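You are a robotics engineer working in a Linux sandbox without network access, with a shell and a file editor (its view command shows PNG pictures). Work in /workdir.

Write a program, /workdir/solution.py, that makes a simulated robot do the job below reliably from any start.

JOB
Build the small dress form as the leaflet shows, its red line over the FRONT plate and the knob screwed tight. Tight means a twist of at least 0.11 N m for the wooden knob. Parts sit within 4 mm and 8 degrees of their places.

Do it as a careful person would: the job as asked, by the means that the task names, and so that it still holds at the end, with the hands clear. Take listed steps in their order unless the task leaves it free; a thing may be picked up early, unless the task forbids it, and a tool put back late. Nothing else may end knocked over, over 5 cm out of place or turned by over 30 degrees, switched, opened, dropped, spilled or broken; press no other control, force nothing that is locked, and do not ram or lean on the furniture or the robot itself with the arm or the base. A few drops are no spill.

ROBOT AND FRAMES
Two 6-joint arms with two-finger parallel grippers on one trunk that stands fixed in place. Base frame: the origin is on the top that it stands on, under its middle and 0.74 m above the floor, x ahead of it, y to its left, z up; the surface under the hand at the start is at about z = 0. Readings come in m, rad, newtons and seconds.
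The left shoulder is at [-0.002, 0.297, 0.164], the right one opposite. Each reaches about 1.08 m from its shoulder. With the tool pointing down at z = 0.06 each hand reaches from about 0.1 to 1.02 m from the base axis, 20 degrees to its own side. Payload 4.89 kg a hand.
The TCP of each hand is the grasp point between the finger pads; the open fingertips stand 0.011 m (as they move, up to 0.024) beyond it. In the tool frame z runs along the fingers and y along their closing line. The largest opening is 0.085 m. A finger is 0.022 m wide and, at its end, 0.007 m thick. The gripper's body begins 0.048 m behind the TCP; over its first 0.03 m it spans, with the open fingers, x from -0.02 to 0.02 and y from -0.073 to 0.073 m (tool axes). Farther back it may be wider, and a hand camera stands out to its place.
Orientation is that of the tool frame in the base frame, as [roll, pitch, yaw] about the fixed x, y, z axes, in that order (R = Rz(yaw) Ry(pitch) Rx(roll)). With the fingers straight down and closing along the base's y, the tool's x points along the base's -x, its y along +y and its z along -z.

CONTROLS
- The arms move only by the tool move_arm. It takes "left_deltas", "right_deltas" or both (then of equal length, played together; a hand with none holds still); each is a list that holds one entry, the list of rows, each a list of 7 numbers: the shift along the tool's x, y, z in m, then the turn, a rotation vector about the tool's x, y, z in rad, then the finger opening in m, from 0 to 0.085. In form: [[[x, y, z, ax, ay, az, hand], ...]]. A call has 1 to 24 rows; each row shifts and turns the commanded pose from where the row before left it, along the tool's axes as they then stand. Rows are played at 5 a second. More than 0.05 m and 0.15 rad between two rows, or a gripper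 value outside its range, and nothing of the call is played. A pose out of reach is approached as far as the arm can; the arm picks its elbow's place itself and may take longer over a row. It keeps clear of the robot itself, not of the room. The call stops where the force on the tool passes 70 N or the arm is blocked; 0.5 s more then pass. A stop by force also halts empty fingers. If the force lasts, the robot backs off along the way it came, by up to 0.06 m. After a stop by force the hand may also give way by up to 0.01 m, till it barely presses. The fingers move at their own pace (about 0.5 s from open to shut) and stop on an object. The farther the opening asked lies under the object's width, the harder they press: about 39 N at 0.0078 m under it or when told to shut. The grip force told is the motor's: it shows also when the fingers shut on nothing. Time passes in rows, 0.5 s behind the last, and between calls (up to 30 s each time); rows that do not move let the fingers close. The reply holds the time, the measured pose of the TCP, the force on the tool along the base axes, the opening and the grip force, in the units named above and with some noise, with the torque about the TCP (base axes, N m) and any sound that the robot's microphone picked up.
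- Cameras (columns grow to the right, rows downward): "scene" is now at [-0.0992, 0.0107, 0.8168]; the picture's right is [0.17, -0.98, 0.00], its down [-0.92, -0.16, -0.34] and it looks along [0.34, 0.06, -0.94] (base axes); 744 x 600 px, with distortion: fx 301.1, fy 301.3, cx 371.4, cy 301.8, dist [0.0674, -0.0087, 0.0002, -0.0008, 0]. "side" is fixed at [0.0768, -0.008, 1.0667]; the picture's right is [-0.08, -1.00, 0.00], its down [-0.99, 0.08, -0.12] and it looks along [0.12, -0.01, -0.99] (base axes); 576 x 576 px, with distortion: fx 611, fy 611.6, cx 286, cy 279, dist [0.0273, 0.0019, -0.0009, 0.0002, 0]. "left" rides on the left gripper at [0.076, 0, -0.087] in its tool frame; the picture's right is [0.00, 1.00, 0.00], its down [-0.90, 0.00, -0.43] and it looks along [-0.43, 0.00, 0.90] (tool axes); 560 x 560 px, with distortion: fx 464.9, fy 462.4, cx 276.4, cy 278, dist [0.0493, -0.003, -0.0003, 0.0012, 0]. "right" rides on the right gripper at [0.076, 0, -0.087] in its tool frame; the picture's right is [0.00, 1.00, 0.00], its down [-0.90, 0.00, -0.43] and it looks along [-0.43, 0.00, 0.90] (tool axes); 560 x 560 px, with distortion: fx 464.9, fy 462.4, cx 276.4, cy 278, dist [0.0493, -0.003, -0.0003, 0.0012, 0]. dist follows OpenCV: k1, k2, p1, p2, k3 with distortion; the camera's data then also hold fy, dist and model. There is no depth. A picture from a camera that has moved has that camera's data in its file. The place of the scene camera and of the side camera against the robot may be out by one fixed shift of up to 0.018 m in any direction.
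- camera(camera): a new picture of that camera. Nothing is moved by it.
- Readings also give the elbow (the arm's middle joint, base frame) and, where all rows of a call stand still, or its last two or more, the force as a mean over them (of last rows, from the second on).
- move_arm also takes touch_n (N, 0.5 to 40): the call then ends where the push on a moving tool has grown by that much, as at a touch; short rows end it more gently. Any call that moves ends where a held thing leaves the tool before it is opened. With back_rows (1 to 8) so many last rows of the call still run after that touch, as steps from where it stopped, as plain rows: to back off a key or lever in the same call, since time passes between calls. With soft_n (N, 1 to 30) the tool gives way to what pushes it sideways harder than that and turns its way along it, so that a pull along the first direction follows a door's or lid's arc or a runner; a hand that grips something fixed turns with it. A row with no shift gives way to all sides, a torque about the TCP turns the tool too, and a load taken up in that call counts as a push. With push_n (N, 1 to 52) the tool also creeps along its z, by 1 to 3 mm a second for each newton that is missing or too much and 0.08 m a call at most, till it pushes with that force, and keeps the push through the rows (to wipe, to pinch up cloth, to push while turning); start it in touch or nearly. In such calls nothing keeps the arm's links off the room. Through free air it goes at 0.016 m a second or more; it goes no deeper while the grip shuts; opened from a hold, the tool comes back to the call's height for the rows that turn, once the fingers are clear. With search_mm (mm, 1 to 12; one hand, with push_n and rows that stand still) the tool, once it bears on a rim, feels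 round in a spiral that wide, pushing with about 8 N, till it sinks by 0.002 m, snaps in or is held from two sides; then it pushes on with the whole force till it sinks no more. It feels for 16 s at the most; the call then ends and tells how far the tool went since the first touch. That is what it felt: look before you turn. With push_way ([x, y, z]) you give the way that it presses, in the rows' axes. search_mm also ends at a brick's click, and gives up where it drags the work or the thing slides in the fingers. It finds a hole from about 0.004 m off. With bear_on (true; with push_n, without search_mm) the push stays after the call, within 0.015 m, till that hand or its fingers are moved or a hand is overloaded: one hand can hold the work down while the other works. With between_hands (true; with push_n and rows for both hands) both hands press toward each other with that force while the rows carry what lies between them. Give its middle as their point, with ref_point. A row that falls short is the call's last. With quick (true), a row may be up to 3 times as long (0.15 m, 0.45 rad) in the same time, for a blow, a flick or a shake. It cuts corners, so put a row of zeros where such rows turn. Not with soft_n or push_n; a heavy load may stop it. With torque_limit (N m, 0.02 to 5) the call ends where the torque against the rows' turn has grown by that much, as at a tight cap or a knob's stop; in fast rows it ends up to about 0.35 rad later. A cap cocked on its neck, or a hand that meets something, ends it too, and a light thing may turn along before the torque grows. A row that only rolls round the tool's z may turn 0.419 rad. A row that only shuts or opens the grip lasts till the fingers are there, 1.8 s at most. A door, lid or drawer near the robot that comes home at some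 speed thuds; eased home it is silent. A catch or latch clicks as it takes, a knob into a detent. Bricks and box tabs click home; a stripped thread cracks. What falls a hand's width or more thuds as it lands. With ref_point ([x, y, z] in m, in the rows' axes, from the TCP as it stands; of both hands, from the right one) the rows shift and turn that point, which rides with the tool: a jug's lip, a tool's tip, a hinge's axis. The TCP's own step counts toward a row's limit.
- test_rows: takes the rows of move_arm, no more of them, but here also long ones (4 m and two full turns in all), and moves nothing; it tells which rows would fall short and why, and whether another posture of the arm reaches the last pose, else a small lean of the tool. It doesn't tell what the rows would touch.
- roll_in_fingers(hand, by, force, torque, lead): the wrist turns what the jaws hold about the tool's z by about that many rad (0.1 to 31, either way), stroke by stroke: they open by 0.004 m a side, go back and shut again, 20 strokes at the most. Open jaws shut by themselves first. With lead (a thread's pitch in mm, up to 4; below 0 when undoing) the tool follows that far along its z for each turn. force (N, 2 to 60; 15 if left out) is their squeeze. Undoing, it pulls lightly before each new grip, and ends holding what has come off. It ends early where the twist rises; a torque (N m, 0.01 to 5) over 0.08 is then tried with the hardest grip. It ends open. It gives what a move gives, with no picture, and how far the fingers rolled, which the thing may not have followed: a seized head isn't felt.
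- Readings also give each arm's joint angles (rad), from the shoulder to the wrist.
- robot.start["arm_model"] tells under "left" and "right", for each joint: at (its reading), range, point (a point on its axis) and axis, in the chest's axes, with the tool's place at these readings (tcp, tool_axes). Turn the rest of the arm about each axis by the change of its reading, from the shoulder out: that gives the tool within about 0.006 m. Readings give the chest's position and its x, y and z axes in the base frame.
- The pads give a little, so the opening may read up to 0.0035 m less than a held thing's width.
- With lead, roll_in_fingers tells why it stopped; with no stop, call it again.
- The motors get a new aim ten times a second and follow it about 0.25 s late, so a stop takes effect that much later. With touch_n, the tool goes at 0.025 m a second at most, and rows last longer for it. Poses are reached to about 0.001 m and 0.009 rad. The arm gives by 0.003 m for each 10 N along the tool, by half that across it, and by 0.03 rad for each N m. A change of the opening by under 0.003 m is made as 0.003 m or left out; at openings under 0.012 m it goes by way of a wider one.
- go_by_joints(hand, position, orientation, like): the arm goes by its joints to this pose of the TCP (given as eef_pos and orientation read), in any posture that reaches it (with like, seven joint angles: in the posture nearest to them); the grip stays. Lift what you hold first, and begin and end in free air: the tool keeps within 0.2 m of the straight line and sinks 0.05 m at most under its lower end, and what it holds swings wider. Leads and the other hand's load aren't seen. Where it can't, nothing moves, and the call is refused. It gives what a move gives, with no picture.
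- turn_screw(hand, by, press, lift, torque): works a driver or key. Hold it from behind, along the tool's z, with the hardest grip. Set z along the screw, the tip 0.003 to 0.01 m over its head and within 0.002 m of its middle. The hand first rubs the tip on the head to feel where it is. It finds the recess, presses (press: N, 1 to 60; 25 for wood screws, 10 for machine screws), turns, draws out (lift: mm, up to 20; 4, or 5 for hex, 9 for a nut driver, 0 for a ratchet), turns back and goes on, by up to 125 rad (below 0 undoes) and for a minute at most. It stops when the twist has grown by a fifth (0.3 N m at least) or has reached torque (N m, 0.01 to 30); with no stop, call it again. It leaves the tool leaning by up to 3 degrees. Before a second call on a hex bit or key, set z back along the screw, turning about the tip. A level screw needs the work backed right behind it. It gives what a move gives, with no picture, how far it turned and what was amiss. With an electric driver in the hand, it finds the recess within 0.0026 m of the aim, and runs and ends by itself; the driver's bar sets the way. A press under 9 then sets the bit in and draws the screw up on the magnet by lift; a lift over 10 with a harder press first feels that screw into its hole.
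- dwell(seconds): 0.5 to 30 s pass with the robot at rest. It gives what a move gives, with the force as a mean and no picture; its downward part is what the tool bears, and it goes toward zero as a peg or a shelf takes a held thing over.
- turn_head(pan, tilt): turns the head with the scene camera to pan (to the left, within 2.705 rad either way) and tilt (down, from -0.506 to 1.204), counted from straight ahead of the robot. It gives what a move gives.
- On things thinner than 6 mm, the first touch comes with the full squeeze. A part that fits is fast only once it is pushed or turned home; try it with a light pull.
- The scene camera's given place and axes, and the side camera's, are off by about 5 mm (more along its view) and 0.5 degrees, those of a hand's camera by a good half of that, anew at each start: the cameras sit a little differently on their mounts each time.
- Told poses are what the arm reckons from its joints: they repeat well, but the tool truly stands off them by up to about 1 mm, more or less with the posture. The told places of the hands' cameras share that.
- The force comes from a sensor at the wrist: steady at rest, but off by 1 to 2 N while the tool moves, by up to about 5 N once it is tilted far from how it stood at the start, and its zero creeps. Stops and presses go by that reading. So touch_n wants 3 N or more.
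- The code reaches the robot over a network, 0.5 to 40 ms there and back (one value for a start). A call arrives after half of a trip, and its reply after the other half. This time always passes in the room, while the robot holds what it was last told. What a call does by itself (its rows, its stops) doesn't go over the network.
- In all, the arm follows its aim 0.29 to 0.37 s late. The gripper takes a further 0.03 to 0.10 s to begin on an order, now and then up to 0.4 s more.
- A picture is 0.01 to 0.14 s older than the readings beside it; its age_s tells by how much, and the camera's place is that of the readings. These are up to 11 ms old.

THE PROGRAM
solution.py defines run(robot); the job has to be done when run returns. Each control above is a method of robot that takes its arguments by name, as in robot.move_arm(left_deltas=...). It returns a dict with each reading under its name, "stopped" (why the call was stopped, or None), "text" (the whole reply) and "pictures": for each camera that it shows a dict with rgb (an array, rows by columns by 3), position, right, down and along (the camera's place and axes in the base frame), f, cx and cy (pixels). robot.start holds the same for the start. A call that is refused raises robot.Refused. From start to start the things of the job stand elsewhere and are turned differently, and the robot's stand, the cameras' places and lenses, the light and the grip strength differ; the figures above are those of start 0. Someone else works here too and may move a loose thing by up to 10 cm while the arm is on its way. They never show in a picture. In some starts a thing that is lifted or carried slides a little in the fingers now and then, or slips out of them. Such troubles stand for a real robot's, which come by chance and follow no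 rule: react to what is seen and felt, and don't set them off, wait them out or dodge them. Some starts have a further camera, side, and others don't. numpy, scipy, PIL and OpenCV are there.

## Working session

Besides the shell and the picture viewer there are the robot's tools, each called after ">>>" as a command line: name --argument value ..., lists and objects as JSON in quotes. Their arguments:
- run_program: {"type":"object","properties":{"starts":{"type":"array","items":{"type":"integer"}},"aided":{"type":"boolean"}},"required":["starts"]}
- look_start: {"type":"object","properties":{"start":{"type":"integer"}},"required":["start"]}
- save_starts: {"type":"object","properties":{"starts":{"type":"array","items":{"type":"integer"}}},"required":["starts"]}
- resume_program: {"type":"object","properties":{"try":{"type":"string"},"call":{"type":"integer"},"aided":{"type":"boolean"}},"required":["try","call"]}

Start 0 reads:
time: 0.0
left_eef_pos: [0.3712, 0.1125, 0.3542]
left_orientation: [-3.14, 0.0, 3.14]
left_force: [0.0, 0.0, 0.0]
left_moment: [0.0, 0.0, 0.0]
left_finger_gap: 0.0851
left_grasp_force: 0.1
left_joint angles: [0.468, -0.178, 0.0, 1.712, 1.536, 1.569, 0.466]
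left_elbow: [-0.0109, 0.4481, 0.5819]
right_eef_pos: [0.4427, -0.3442, 0.2635]
right_orientation: [-3.142, 0.0, -3.14]
right_force: [0.0, 0.0, 0.0]
right_moment: [0.0, 0.0, 0.0]
right_finger_gap: 0.0851
right_grasp_force: 0.0
right_joint angles: [-0.155, -0.286, 0.0, 2.026, 1.74, 1.571, -0.157]
right_elbow: [-0.057, -0.394, 0.572]
chest position: [0.0001, -0.0001, 0.1641]
chest axes: [[1.0, 0.0004, 0.0], [-0.0004, 1.0, 0.0], [0.0, 0.0, 1.0]]
head pan, tilt: [0.175, 1.22]
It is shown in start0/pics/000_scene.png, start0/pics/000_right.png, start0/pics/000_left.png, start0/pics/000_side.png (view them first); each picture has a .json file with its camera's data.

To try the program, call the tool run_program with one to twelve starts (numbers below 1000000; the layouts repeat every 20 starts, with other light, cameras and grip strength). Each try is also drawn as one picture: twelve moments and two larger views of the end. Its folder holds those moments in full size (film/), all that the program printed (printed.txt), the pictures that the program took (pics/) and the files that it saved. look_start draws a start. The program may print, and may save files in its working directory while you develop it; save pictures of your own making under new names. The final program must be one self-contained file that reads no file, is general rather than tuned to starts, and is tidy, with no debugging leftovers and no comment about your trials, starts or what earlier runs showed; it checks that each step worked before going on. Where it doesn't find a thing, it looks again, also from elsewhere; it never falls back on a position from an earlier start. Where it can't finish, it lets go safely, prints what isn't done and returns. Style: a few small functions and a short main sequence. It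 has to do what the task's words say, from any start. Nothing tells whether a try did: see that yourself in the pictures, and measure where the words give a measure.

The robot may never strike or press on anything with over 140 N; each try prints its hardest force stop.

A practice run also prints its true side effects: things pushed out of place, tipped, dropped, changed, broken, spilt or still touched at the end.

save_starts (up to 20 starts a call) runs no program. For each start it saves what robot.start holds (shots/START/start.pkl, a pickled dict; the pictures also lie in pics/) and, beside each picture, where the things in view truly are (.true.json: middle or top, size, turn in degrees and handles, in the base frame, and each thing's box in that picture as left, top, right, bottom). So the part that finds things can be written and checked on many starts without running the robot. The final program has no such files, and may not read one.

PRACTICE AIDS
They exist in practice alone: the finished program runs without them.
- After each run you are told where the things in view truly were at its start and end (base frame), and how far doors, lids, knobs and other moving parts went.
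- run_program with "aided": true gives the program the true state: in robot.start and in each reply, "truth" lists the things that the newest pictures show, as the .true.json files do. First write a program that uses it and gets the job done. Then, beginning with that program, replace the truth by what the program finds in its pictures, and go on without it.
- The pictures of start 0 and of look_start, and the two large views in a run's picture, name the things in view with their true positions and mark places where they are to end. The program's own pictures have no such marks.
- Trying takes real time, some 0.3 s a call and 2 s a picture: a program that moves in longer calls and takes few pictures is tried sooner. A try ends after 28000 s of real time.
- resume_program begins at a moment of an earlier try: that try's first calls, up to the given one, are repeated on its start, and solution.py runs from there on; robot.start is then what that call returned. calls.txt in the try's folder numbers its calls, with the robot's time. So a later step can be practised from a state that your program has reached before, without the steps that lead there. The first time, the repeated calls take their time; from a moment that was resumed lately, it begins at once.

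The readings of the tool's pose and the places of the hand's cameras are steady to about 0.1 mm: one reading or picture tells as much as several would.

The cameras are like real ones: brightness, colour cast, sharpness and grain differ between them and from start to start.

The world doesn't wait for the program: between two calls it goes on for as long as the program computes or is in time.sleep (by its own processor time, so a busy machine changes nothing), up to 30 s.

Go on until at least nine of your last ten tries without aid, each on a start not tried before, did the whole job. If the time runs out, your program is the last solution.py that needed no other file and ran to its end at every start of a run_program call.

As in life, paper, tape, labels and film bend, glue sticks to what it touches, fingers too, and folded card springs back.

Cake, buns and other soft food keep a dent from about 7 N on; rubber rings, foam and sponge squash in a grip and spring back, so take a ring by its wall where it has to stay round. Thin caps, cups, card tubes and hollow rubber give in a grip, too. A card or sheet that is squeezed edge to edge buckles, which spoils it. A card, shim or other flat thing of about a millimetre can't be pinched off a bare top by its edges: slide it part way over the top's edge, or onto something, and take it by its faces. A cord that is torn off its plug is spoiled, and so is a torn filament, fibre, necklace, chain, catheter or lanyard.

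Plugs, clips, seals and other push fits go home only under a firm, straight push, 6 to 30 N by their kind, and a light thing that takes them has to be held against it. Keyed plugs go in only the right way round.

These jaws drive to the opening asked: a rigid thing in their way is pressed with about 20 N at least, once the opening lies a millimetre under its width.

```bash
cd /workdir; ls -laR . | head -50; cat start0/pics/*.json; nproc; python3 -c "import cv2, scipy, numpy; print(cv2.__version__, scipy.__version__, numpy.__version__)"
```

```text
.:
total 16
drwxr-xr-x  4 agent agent 4096 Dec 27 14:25 .
drwxr-xr-x 22 root  root  4096 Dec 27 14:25 ..
drwxr-xr-x  2 agent agent 4096 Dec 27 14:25 pics
drwxr-xr-x  3 agent agent 4096 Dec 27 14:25 start0

./pics:
total 8
drwxr-xr-x 2 agent agent 4096 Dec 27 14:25 .
drwxr-xr-x 4 agent agent 4096 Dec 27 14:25 ..

./start0:
total 12
drwxr-xr-x 3 agent agent 4096 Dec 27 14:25 .
drwxr-xr-x 4 agent agent 4096 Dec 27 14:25 ..
drwxr-xr-x 2 agent agent 4096 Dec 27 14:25 pics

./start0/pics:
total 1840
drwxr-xr-x 2 agent agent   4096 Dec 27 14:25 .
drwxr-xr-x 3 agent agent   4096 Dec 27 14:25 ..
-rw-r--r-- 1 agent agent    272 Jan  1  1970 000_left.json
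-rw-r--r-- 1 agent agent 343242 Jan  1  1970 000_left.png
-rw-r--r-- 1 agent agent    270 Jan  1  1970 000_right.json
-rw-r--r-- 1 agent agent 428614 Jan  1  1970 000_right.png
-rw-r--r-- 1 agent agent    278 Jan  1  1970 000_scene.json
-rw-r--r-- 1 agent agent 581989 Jan  1  1970 000_scene.png
-rw-r--r-- 1 agent agent    275 Jan  1  1970 000_side.json
-rw-r--r-- 1 agent agent 498599 Jan  1  1970 000_side.png
{"position": [0.295, 0.1121, 0.4412], "right": [0.0022, 1.0, -0.0011], "down": [0.903, -0.0015, 0.4296], "along": [0.4296, -0.0018, -0.903], "f": 464.9, "cx": 276.4, "cy": 278.0, "fy": 462.4, "dist": [0.0493, -0.003, -0.0003, 0.0012, 0], "model": "radial", "age_s": 0.044}{"position": [0.3672, -0.3447, 0.3502], "right": [-0.001, 1.0, 0.0], "down": [0.9033, 0.0009, 0.4289], "along": [0.4289, 0.0004, -0.9033], "f": 464.9, "cx": 276.4, "cy": 278.0, "fy": 462.4, "dist": [0.0493, -0.003, -0.0003, 0.0012, 0], "model": "radial", "age_s": 0.055}{"position": [-0.0992, 0.0107, 0.8168], "right": [0.1748, -0.9846, 0.0], "down": [-0.9247, -0.1642, -0.3436], "along": [0.3383, 0.0601, -0.9391], "f": 301.1, "cx": 371.4, "cy": 301.8, "fy": 301.3, "dist": [0.0674, -0.0087, 0.0002, -0.0008, 0], "model": "radial", "age_s": 0.048}{"position": [0.0768, -0.008, 1.0667], "right": [-0.0833, -0.9965, 0.0], "down": [-0.9894, 0.0827, -0.1196], "along": [0.1192, -0.01, -0.9928], "f": 611.0, "cx": 286.0, "cy": 279.0, "fy": 611.6, "dist": [0.0273, 0.0019, -0.0009, 0.0002, 0], "model": "radial", "age_s": 0.115}2
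4.12.0 1.16.1 2.3.5
```

View /workdir/start0/pics/000_scene.png

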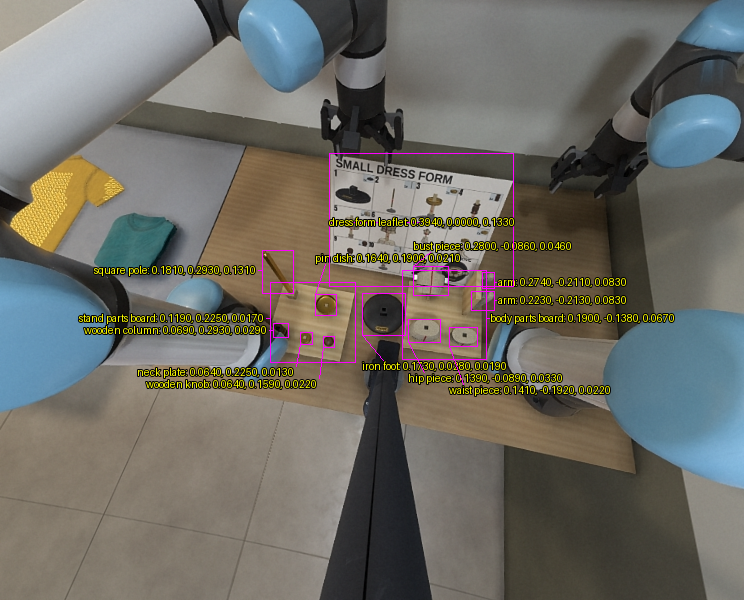

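View /workdir/start0/pics/000_right.png

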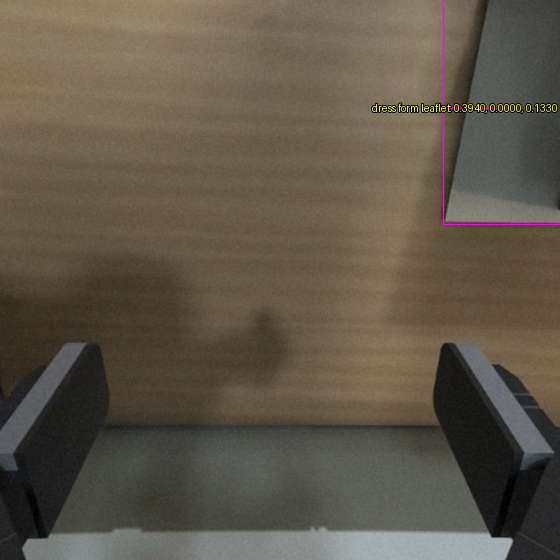

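View /workdir/start0/pics/000_left.png

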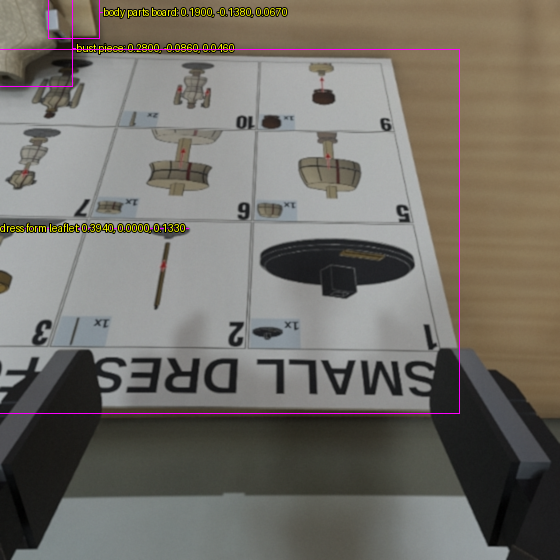

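View /workdir/start0/pics/000_side.png

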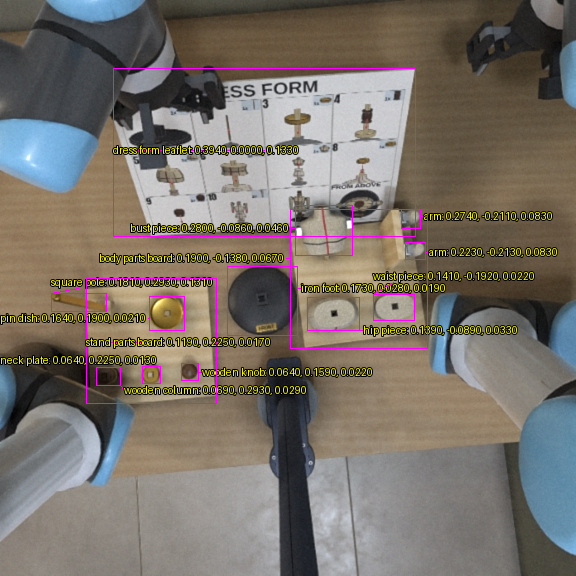

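>>> save_starts --starts '[0,1,2,3,4,5,6,7,8,9,10,11,12,13,14,15,16,17,18,19]'

```text
shots/0: start.pkl, pics/000_scene.true.json, pics/000_right.true.json, pics/000_left.true.json, pics/000_side.true.json
shots/1: start.pkl, pics/000_scene.true.json, pics/000_right.true.json, pics/000_left.true.json, pics/000_side.true.json
shots/2: start.pkl, pics/000_scene.true.json, pics/000_right.true.json, pics/000_left.true.json, pics/000_side.true.json
shots/3: start.pkl, pics/000_scene.true.json, pics/000_right.true.json, pics/000_left.true.json, pics/000_side.true.json
shots/4: start.pkl, pics/000_scene.true.json, pics/000_right.true.json, pics/000_left.true.json, pics/000_side.true.json
shots/5: start.pkl, pics/000_scene.true.json, pics/000_right.true.json, pics/000_left.true.json, pics/000_side.true.json
shots/6: start.pkl, pics/000_scene.true.json, pics/000_right.true.json, pics/000_left.true.json, pics/000_side.true.json
shots/7: start.pkl, pics/000_scene.true.json, pics/000_right.true.json, pics/000_left.true.json, pics/000_side.true.json
shots/8: start.pkl, pics/000_scene.true.json, pics/000_right.true.json, pics/000_left.true.json, pics/000_side.true.json
shots/9: start.pkl, pics/000_scene.true.json, pics/000_right.true.json, pics/000_left.true.json, pics/000_side.true.json
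shots/10: start.pkl, pics/000_scene.true.json, pics/000_right.true.json, pics/000_left.true.json, pics/000_side.true.json
shots/11: start.pkl, pics/000_scene.true.json, pics/000_right.true.json, pics/000_left.true.json, pics/000_side.true.json
shots/12: start.pkl, pics/000_scene.true.json, pics/000_right.true.json, pics/000_left.true.json, pics/000_side.true.json
shots/13: start.pkl, pics/000_scene.true.json, pics/000_right.true.json, pics/000_left.true.json, pics/000_side.true.json
shots/14: start.pkl, pics/000_scene.true.json, pics/000_right.true.json, pics/000_left.true.json, pics/000_side.true.json
shots/15: start.pkl, pics/000_scene.true.json, pics/000_right.true.json, pics/000_left.true.json, pics/000_side.true.json
shots/16: start.pkl, pics/000_scene.true.json, pics/000_right.true.json, pics/000_left.true.json, pics/000_side.true.json
shots/17: start.pkl, pics/000_scene.true.json, pics/000_right.true.json, pics/000_left.true.json, pics/000_side.true.json
shots/18: start.pkl, pics/000_scene.true.json, pics/000_right.true.json, pics/000_left.true.json, pics/000_side.true.json
shots/19: start.pkl, pics/000_scene.true.json, pics/000_right.true.json, pics/000_left.true.json, pics/000_side.true.json
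```

```bash
cd /workdir; ls shots/0 shots/0/pics; for f in shots/0/pics/*.true.json; do echo $f; cat $f; echo; done; python3 -c "
import pickle
s=pickle.load(open('shots/0/start.pkl','rb'))
for k,v in s.items():
    if k=='pictures':
        for c,p in v.items(): print(c,{kk:(vv.shape if kk=='rgb' else vv) for kk,vv in p.items()})
    else: print(k,':',v)
"
```

```text
shots/0:
pics
start.pkl

shots/0/pics:
000_left.json
000_left.png
000_left.true.json
000_right.json
000_right.png
000_right.true.json
000_scene.json
000_scene.png
000_scene.true.json
000_side.json
000_side.png
000_side.true.json
shots/0/pics/000_left.true.json
{"time_s": 0.0, "things": [{"name": "iron foot", "centre": [0.173, 0.028, 0.019], "size": [0.12, 0.12, 0.037], "yaw": -86.0, "tilt": 0, "foot_top_z": [0.0, 0.037]}, {"name": "square pole", "centre": [0.181, 0.293, 0.131], "size": [0.01, 0.01, 0.246], "yaw": -90.0, "tilt": 0, "foot_top_z": [0.008, 0.254]}, {"name": "pin dish", "centre": [0.164, 0.19, 0.021], "size": [0.058, 0.058, 0.014], "yaw": -90.0, "tilt": 0, "foot_top_z": [0.014, 0.028]}, {"name": "wooden column", "centre": [0.069, 0.293, 0.029], "size": [0.028, 0.028, 0.042], "yaw": -90.0, "tilt": 0, "foot_top_z": [0.008, 0.05]}, {"name": "hip piece", "centre": [0.139, -0.089, 0.033], "size": [0.086, 0.054, 0.05], "yaw": -86.0, "tilt": 0, "foot_top_z": [0.008, 0.058]}, {"name": "waist piece", "centre": [0.141, -0.192, 0.022], "size": [0.066, 0.044, 0.028], "yaw": -88.0, "tilt": 0, "foot_top_z": [0.008, 0.036]}, {"name": "bust piece", "centre": [0.28, -0.086, 0.046], "size": [0.094, 0.053, 0.076], "yaw": -86.0, "tilt": 65, "foot_top_z": [0.004, 0.087], "box": [-13, -10, 72, 86]}, {"name": "neck plate", "centre": [0.064, 0.225, 0.013], "size": [0.03, 0.03, 0.01], "yaw": -90.0, "tilt": 0, "foot_top_z":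 [0.008, 0.018]}, {"name": "arm", "centre": [0.223, -0.213, 0.083], "size": [0.028, 0.021, 0.122], "yaw": -88.0, "tilt": 4, "foot_top_z": [0.021, 0.145]}, {"name": "arm", "centre": [0.274, -0.211, 0.083], "size": [0.028, 0.021, 0.122], "yaw": -88.0, "tilt": 5, "foot_top_z": [0.021, 0.145]}, {"name": "wooden knob", "centre": [0.064, 0.159, 0.022], "size": [0.027, 0.027, 0.028], "yaw": -90.0, "tilt": 0, "foot_top_z": [0.008, 0.036]}, {"name": "dress form leaflet", "centre": [0.394, 0.0, 0.133], "size": [0.42, 0.193, 0.265], "yaw": -91.0, "tilt": 0, "foot_top_z": [0.0, 0.265], "box": [-11, 49, 459, 413]}, {"name": "body parts board", "centre": [0.19, -0.138, 0.067], "size": [0.21, 0.2, 0.134], "yaw": -88.0, "tilt": 0, "foot_top_z": [0.0, 0.134], "box": [48, -9, 99, 38]}, {"name": "stand parts board", "centre": [0.119, 0.225, 0.017], "size": [0.21, 0.2, 0.034], "yaw": -90.0, "tilt": 0, "foot_top_z": [0.0, 0.034]}]}
shots/0/pics/000_right.true.json
{"time_s": 0.0, "things": [{"name": "iron foot", "centre": [0.173, 0.028, 0.019], "size": [0.12, 0.12, 0.037], "yaw": -86.0, "tilt": 0, "foot_top_z": [0.0, 0.037]}, {"name": "square pole", "centre": [0.181, 0.293, 0.131], "size": [0.01, 0.01, 0.246], "yaw": -90.0, "tilt": 0, "foot_top_z": [0.008, 0.254]}, {"name": "pin dish", "centre": [0.164, 0.19, 0.021], "size": [0.058, 0.058, 0.014], "yaw": -90.0, "tilt": 0, "foot_top_z": [0.014, 0.028]}, {"name": "wooden column", "centre": [0.069, 0.293, 0.029], "size": [0.028, 0.028, 0.042], "yaw": -90.0, "tilt": 0, "foot_top_z": [0.008, 0.05]}, {"name": "hip piece", "centre": [0.139, -0.089, 0.033], "size": [0.086, 0.054, 0.05], "yaw": -86.0, "tilt": 0, "foot_top_z": [0.008, 0.058]}, {"name": "waist piece", "centre": [0.141, -0.192, 0.022], "size": [0.066, 0.044, 0.028], "yaw": -88.0, "tilt":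 0, "foot_top_z": [0.008, 0.036]}, {"name": "bust piece", "centre": [0.28, -0.086, 0.046], "size": [0.094, 0.053, 0.076], "yaw": -86.0, "tilt": 65, "foot_top_z": [0.004, 0.087]}, {"name": "neck plate", "centre": [0.064, 0.225, 0.013], "size": [0.03, 0.03, 0.01], "yaw": -90.0, "tilt": 0, "foot_top_z": [0.008, 0.018]}, {"name": "arm", "centre": [0.223, -0.213, 0.083], "size": [0.028, 0.021, 0.122], "yaw": -88.0, "tilt": 4, "foot_top_z": [0.021, 0.145]}, {"name": "arm", "centre": [0.274, -0.211, 0.083], "size": [0.028, 0.021, 0.122], "yaw": -88.0, "tilt": 5, "foot_top_z": [0.021, 0.145]}, {"name": "wooden knob", "centre": [0.064, 0.159, 0.022], "size": [0.027, 0.027, 0.028], "yaw": -90.0, "tilt": 0, "foot_top_z": [0.008, 0.036]}, {"name": "dress form leaflet", "centre": [0.394, 0.0, 0.133], "size": [0.42, 0.193, 0.265], "yaw": -91.0, "tilt": 0, "foot_top_z": [0.0, 0.265], "box": [443, -11, 567, 224]}, {"name": "body parts board", "centre": [0.19, -0.138, 0.067], "size": [0.21, 0.2, 0.134], "yaw": -88.0, "tilt": 0, "foot_top_z": [0.0, 0.134]}, {"name": "stand parts board", "centre": [0.119, 0.225, 0.017], "size": [0.21, 0.2, 0.034], "yaw": -90.0, "tilt": 0, "foot_top_z": [0.0, 0.034]}]}
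shots/0/pics/000_scene.true.json
{"time_s": 0.0, "things": [{"name": "iron foot", "centre": [0.173, 0.028, 0.019], "size": [0.12, 0.12, 0.037], "yaw": -86.0, "tilt": 0, "foot_top_z": [0.0, 0.037], "box": [362, 293, 405, 335]}, {"name": "square pole", "centre": [0.181, 0.293, 0.131], "size": [0.01, 0.01, 0.246], "yaw": -90.0, "tilt": 0, "foot_top_z": [0.008, 0.254], "box": [262, 250, 293, 293]}, {"name": "pin dish", "centre": [0.164, 0.19, 0.021], "size": [0.058, 0.058, 0.014], "yaw": -90.0, "tilt": 0, "foot_top_z": [0.014, 0.028], "box": [315, 294, 336, 315]}, {"name": "wooden column", "centre": [0.069, 0.293, 0.029], "size": [0.028, 0.028, 0.042], "yaw": -90.0, "tilt": 0, "foot_top_z": [0.008, 0.05], "box": [273, 323, 288, 337]}, {"name": "hip piece", "centre": [0.139, -0.089, 0.033], "size": [0.086, 0.054, 0.05], "yaw": -86.0, "tilt": 0, "foot_top_z": [0.008, 0.058], "box": [408, 319, 440, 342]}, {"name": "waist piece", "centre": [0.141, -0.192, 0.022], "size": [0.066, 0.044, 0.028], "yaw": -88.0, "tilt": 0, "foot_top_z": [0.008, 0.036], "box": [449, 327, 477, 346]}, {"name": "bust piece", "centre": [0.28, -0.086, 0.046], "size": [0.094, 0.053, 0.076], "yaw": -86.0, "tilt": 65, "foot_top_z": [0.004, 0.087], "box": [413, 266, 448, 295]}, {"name": "neck plate", "centre": [0.064, 0.225, 0.013], "size": [0.03, 0.03, 0.01], "yaw": -90.0, "tilt": 0, "foot_top_z": [0.008, 0.018], "box": [300, 332, 312, 344]}, {"name": "arm", "centre": [0.223, -0.213, 0.083], "size": [0.028, 0.021, 0.122], "yaw": -88.0, "tilt": 4, "foot_top_z": [0.021, 0.145], "box": [471, 291, 494, 310]}, {"name": "arm", "centre": [0.274, -0.211, 0.083], "size": [0.028, 0.021, 0.122], "yaw": -88.0, "tilt": 5, "foot_top_z": [0.021, 0.145], "box": [482, 272, 494, 288]}, {"name": "wooden knob", "centre": [0.064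, 0.159, 0.022], "size": [0.027, 0.027, 0.028], "yaw": -90.0, "tilt": 0, "foot_top_z": [0.008, 0.036], "box": [323, 336, 334, 347]}, {"name": "dress form leaflet", "centre": [0.394, 0.0, 0.133], "size": [0.42, 0.193, 0.265], "yaw": -91.0, "tilt": 0, "foot_top_z": [0.0, 0.265], "box": [329, 153, 513, 286]}, {"name": "body parts board", "centre": [0.19, -0.138, 0.067], "size": [0.21, 0.2, 0.134], "yaw": -88.0, "tilt": 0, "foot_top_z": [0.0, 0.134], "box": [402, 270, 486, 359]}, {"name": "stand parts board", "centre": [0.119, 0.225, 0.017], "size": [0.21, 0.2, 0.034], "yaw": -90.0, "tilt": 0, "foot_top_z": [0.0, 0.034], "box": [270, 282, 355, 362]}]}
shots/0/pics/000_side.true.json
{"time_s": 0.0, "things": [{"name": "iron foot", "centre": [0.173, 0.028, 0.019], "size": [0.12, 0.12, 0.037], "yaw": -86.0, "tilt": 0, "foot_top_z": [0.0, 0.037], "box": [227, 266, 297, 335]}, {"name": "square pole", "centre": [0.181, 0.293, 0.131], "size": [0.01, 0.01, 0.246], "yaw": -90.0, "tilt": 0, "foot_top_z": [0.008, 0.254], "box": [51, 293, 106, 311]}, {"name": "pin dish", "centre": [0.164, 0.19, 0.021], "size": [0.058, 0.058, 0.014], "yaw": -90.0, "tilt": 0, "foot_top_z": [0.014, 0.028], "box": [149, 296, 184, 330]}, {"name": "wooden column", "centre": [0.069, 0.293, 0.029], "size": [0.028, 0.028, 0.042], "yaw": -90.0, "tilt": 0, "foot_top_z": [0.008, 0.05], "box": [96, 367, 120, 385]}, {"name": "hip piece", "centre": [0.139, -0.089, 0.033], "size": [0.086, 0.054, 0.05], "yaw": -86.0, "tilt": 0, "foot_top_z": [0.008, 0.058], "box": [307, 297, 359, 330]}, {"name": "waist piece", "centre": [0.141, -0.192, 0.022], "size": [0.066, 0.044, 0.028], "yaw": -88.0, "tilt": 0, "foot_top_z": [0.008, 0.036], "box": [373, 294, 414, 320]}, {"name": "bust piece", "centre": [0.28, -0.086, 0.046], "size":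 [0.094, 0.053, 0.076], "yaw": -86.0, "tilt": 65, "foot_top_z": [0.004, 0.087], "box": [295, 205, 352, 255]}, {"name": "neck plate", "centre": [0.064, 0.225, 0.013], "size": [0.03, 0.03, 0.01], "yaw": -90.0, "tilt": 0, "foot_top_z": [0.008, 0.018], "box": [142, 366, 160, 383]}, {"name": "arm", "centre": [0.223, -0.213, 0.083], "size": [0.028, 0.021, 0.122], "yaw": -88.0, "tilt": 4, "foot_top_z": [0.021, 0.145], "box": [405, 242, 425, 259]}, {"name": "arm", "centre": [0.274, -0.211, 0.083], "size": [0.028, 0.021, 0.122], "yaw": -88.0, "tilt": 5, "foot_top_z": [0.021, 0.145], "box": [401, 209, 420, 228]}, {"name": "wooden knob", "centre": [0.064, 0.159, 0.022], "size": [0.027, 0.027, 0.028], "yaw": -90.0, "tilt": 0, "foot_top_z": [0.008, 0.036], "box": [181, 363, 198, 380]}, {"name": "dress form leaflet", "centre": [0.394, 0.0, 0.133], "size": [0.42, 0.193, 0.265], "yaw": -91.0, "tilt": 0, "foot_top_z": [0.0, 0.265], "box": [113, 68, 415, 236]}, {"name": "body parts board", "centre": [0.19, -0.138, 0.067], "size": [0.21, 0.2, 0.134], "yaw": -88.0, "tilt": 0, "foot_top_z": [0.0, 0.134], "box": [290, 209, 427, 348]}, {"name": "stand parts board", "centre": [0.119, 0.225, 0.017], "size": [0.21, 0.2, 0.034], "yaw": -90.0, "tilt": 0, "foot_top_z": [0.0, 0.034], "box": [86, 278, 216, 403]}]}
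stopped : None
text : time: 0.0
left_eef_pos: [0.3712, 0.1125, 0.3542]
left_orientation: [-3.14, 0.0, 3.14]
left_force: [0.0, 0.0, 0.0]
left_moment: [0.0, 0.0, 0.0]
left_finger_gap: 0.0851
left_grasp_force: 0.1
left_joint angles: [0.468, -0.178, 0.0, 1.712, 1.536, 1.569, 0.466]
left_elbow: [-0.0109, 0.4481, 0.5819]
right_eef_pos: [0.4427, -0.3442, 0.2635]
right_orientation: [-3.142, 0.0, -3.14]
right_force: [0.0, 0.0, 0.0]
right_moment: [0.0, 0.0, 0.0]
right_finger_gap: 0.0851
right_grasp_force: 0.0
right_joint angles: [-0.155, -0.286, 0.0, 2.026, 1.74, 1.571, -0.157]
right_elbow: [-0.057, -0.394, 0.572]
chest position: [0.0001, -0.0001, 0.1641]
chest axes: [[1.0, 0.0004, 0.0], [-0.0004, 1.0, 0.0], [0.0, 0.0, 1.0]]
head pan, tilt: [0.175, 1.22]
time : 0.0
left_eef_pos : [0.3712, 0.1125, 0.3542]
left_orientation : [-3.14, 0.0, 3.14]
left_force : [0.0, 0.0, 0.0]
left_moment : [0.0, 0.0, 0.0]
left_finger_gap : 0.0851
left_grasp_force : 0.1
left_joint angles : [0.468, -0.178, 0.0, 1.712, 1.536, 1.569, 0.466]
left_elbow : [-0.0109, 0.4481, 0.5819]
right_eef_pos : [0.4427, -0.3442, 0.2635]
right_orientation : [-3.142, 0.0, -3.14]
right_force : [0.0, 0.0, 0.0]
right_moment : [0.0, 0.0, 0.0]
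right_finger_gap : 0.0851
right_grasp_force : 0.0
right_joint angles : [-0.155, -0.286, 0.0, 2.026, 1.74, 1.571, -0.157]
right_elbow : [-0.057, -0.394, 0.572]
chest position : [0.0001, -0.0001, 0.1641]
chest axes : [[1.0, 0.0004, 0.0], [-0.0004, 1.0, 0.0], [0.0, 0.0, 1.0]]
head pan, tilt : [0.175, 1.22]
scene {'position': array([-0.0992,  0.0107,  0.8168]), 'right': array([ 0.1748, -0.9846,  0.    ]), 'down': array([-0.9247, -0.1642, -0.3436]), 'along': array([ 0.3383,  0.0601, -0.9391]), 'f': 301.1, 'cx': 371.4, 'cy': 301.8, 'fy': 301.3, 'dist': array([ 0.0674, -0.0087,  0.0002, -0.0008,  0.    ]), 'model': 'radial', 'age_s': 0.048, 'rgb': (600, 744, 3)}
right {'position': array([ 0.3672, -0.3447,  0.3502]), 'right': array([-0.001,  1.   ,  0.   ]), 'down': array([9.033e-01, 9.000e-04, 4.289e-01]), 'along': array([ 4.289e-01,  4.000e-04, -9.033e-01]), 'f': 464.9, 'cx': 276.4, 'cy': 278.0, 'fy': 462.4, 'dist': array([ 0.0493, -0.003 , -0.0003,  0.0012,  0.    ]), 'model': 'radial', 'age_s': 0.055, 'rgb': (560, 560, 3)}
left {'position': array([0.295 , 0.1121, 0.4412]), 'right': array([ 0.0022,  1.    , -0.0011]), 'down': array([ 0.903 , -0.0015,  0.4296]), 'along': array([ 0.4296, -0.0018, -0.903 ]), 'f': 464.9, 'cx': 276.4, 'cy': 278.0, 'fy': 462.4, 'dist': array([ 0.0493, -0.003 , -0.0003,  0.0012,  0.    ]), 'model': 'radial', 'age_s': 0.044, 'rgb': (560, 560, 3)}
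side {'position': array([ 0.0768, -0.008 ,  1.0667]), 'right': array([-0.0833, -0.9965,  0.    ]), 'down': array([-0.9894,  0.0827, -0.1196]), 'along': array([ 0.1192, -0.01  , -0.9928]), 'f': 611.0, 'cx': 286.0, 'cy': 279.0, 'fy': 611.6, 'dist': array([ 0.0273,  0.0019, -0.0009,  0.0002,  0.    ]), 'model': 'radial', 'age_s': 0.115, 'rgb': (576, 576, 3)}
arm_model : {'left': {'at': [0.46757, -0.1782, 0.0, 1.71287, 1.53537, 1.56992, 0.4653], 'range': [[-2.96706, 2.96706], [-1.65806, 1.95477], [0.0, 0.0], [0.03491, 2.86234], [-1.15192, 4.76475], [-2.96706, 2.96706], [-3.05433, 3.05433]], 'point': [[0.06, 0.42, 0.0], [-0.0022, 0.2968, 0.0], [-0.0022, 0.2968, 0.0], [-0.0104, 0.4477, 0.4183], [0.3393, 0.2711, 0.4325], [0.2821, 0.1578, 0.4325], [0.3714, 0.1126, 0.3325]], 'axis': [[0.0, 0.0, -1.0], [0.4507, 0.8927, 0.0], [0.0, 0.0, 0.0], [0.4507, 0.8927, 0.0], [-0.4507, -0.8927, 0.0], [0.8927, -0.4508, 0.0007], [-0.0002, 0.0011, 1.0]], 'slides': [False, False, False, False, False, False, False], 'tcp': [0.3714, 0.1124, 0.1905], 'tool_axes': [[-1.0, 0.0024, -0.0002], [0.0024, 1.0, -0.0011], [0.0002, -0.0011, -1.0]]}, 'right': {'at': [-0.15568, -0.28641, 0.0, 2.02685, 1.74027, 1.57062, -0.15656], 'range': [[-2.96706, 2.96706], [-1.65806, 1.95477], [0.0, 0.0], [0.03491, 2.86234], [-1.15192, 4.76475], [-2.96706, 2.96706], [-3.05433, 3.05433]], 'point': [[0.06, -0.42, 0.0], [0.0814, -0.2837, 0.0], [0.0814, -0.2837, 0.0], [-0.0575, -0.3945, 0.4077], [0.3242, -0.4544, 0.3416], [0.3439, -0.3289, 0.3416], [0.4426, -0.3444, 0.2416]], 'axis': [[0.0, 0.0, 1.0], [0.1551, 0.9879, 0.0], [0.0, 0.0, 0.0], [0.1551, 0.9879, 0.0], [-0.1551, -0.9879, 0.0], [-0.9879, 0.1551, 0.0001], [-0.0001, 0.0001, -1.0]], 'slides': [False, False, False, False, False, False, False], 'tcp': [0.4426, -0.3444, 0.0995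], 'tool_axes': [[-1.0, -0.0008, 0.0001], [-0.0008, 1.0, 0.0001], [-0.0001, 0.0001, -1.0]]}}
```

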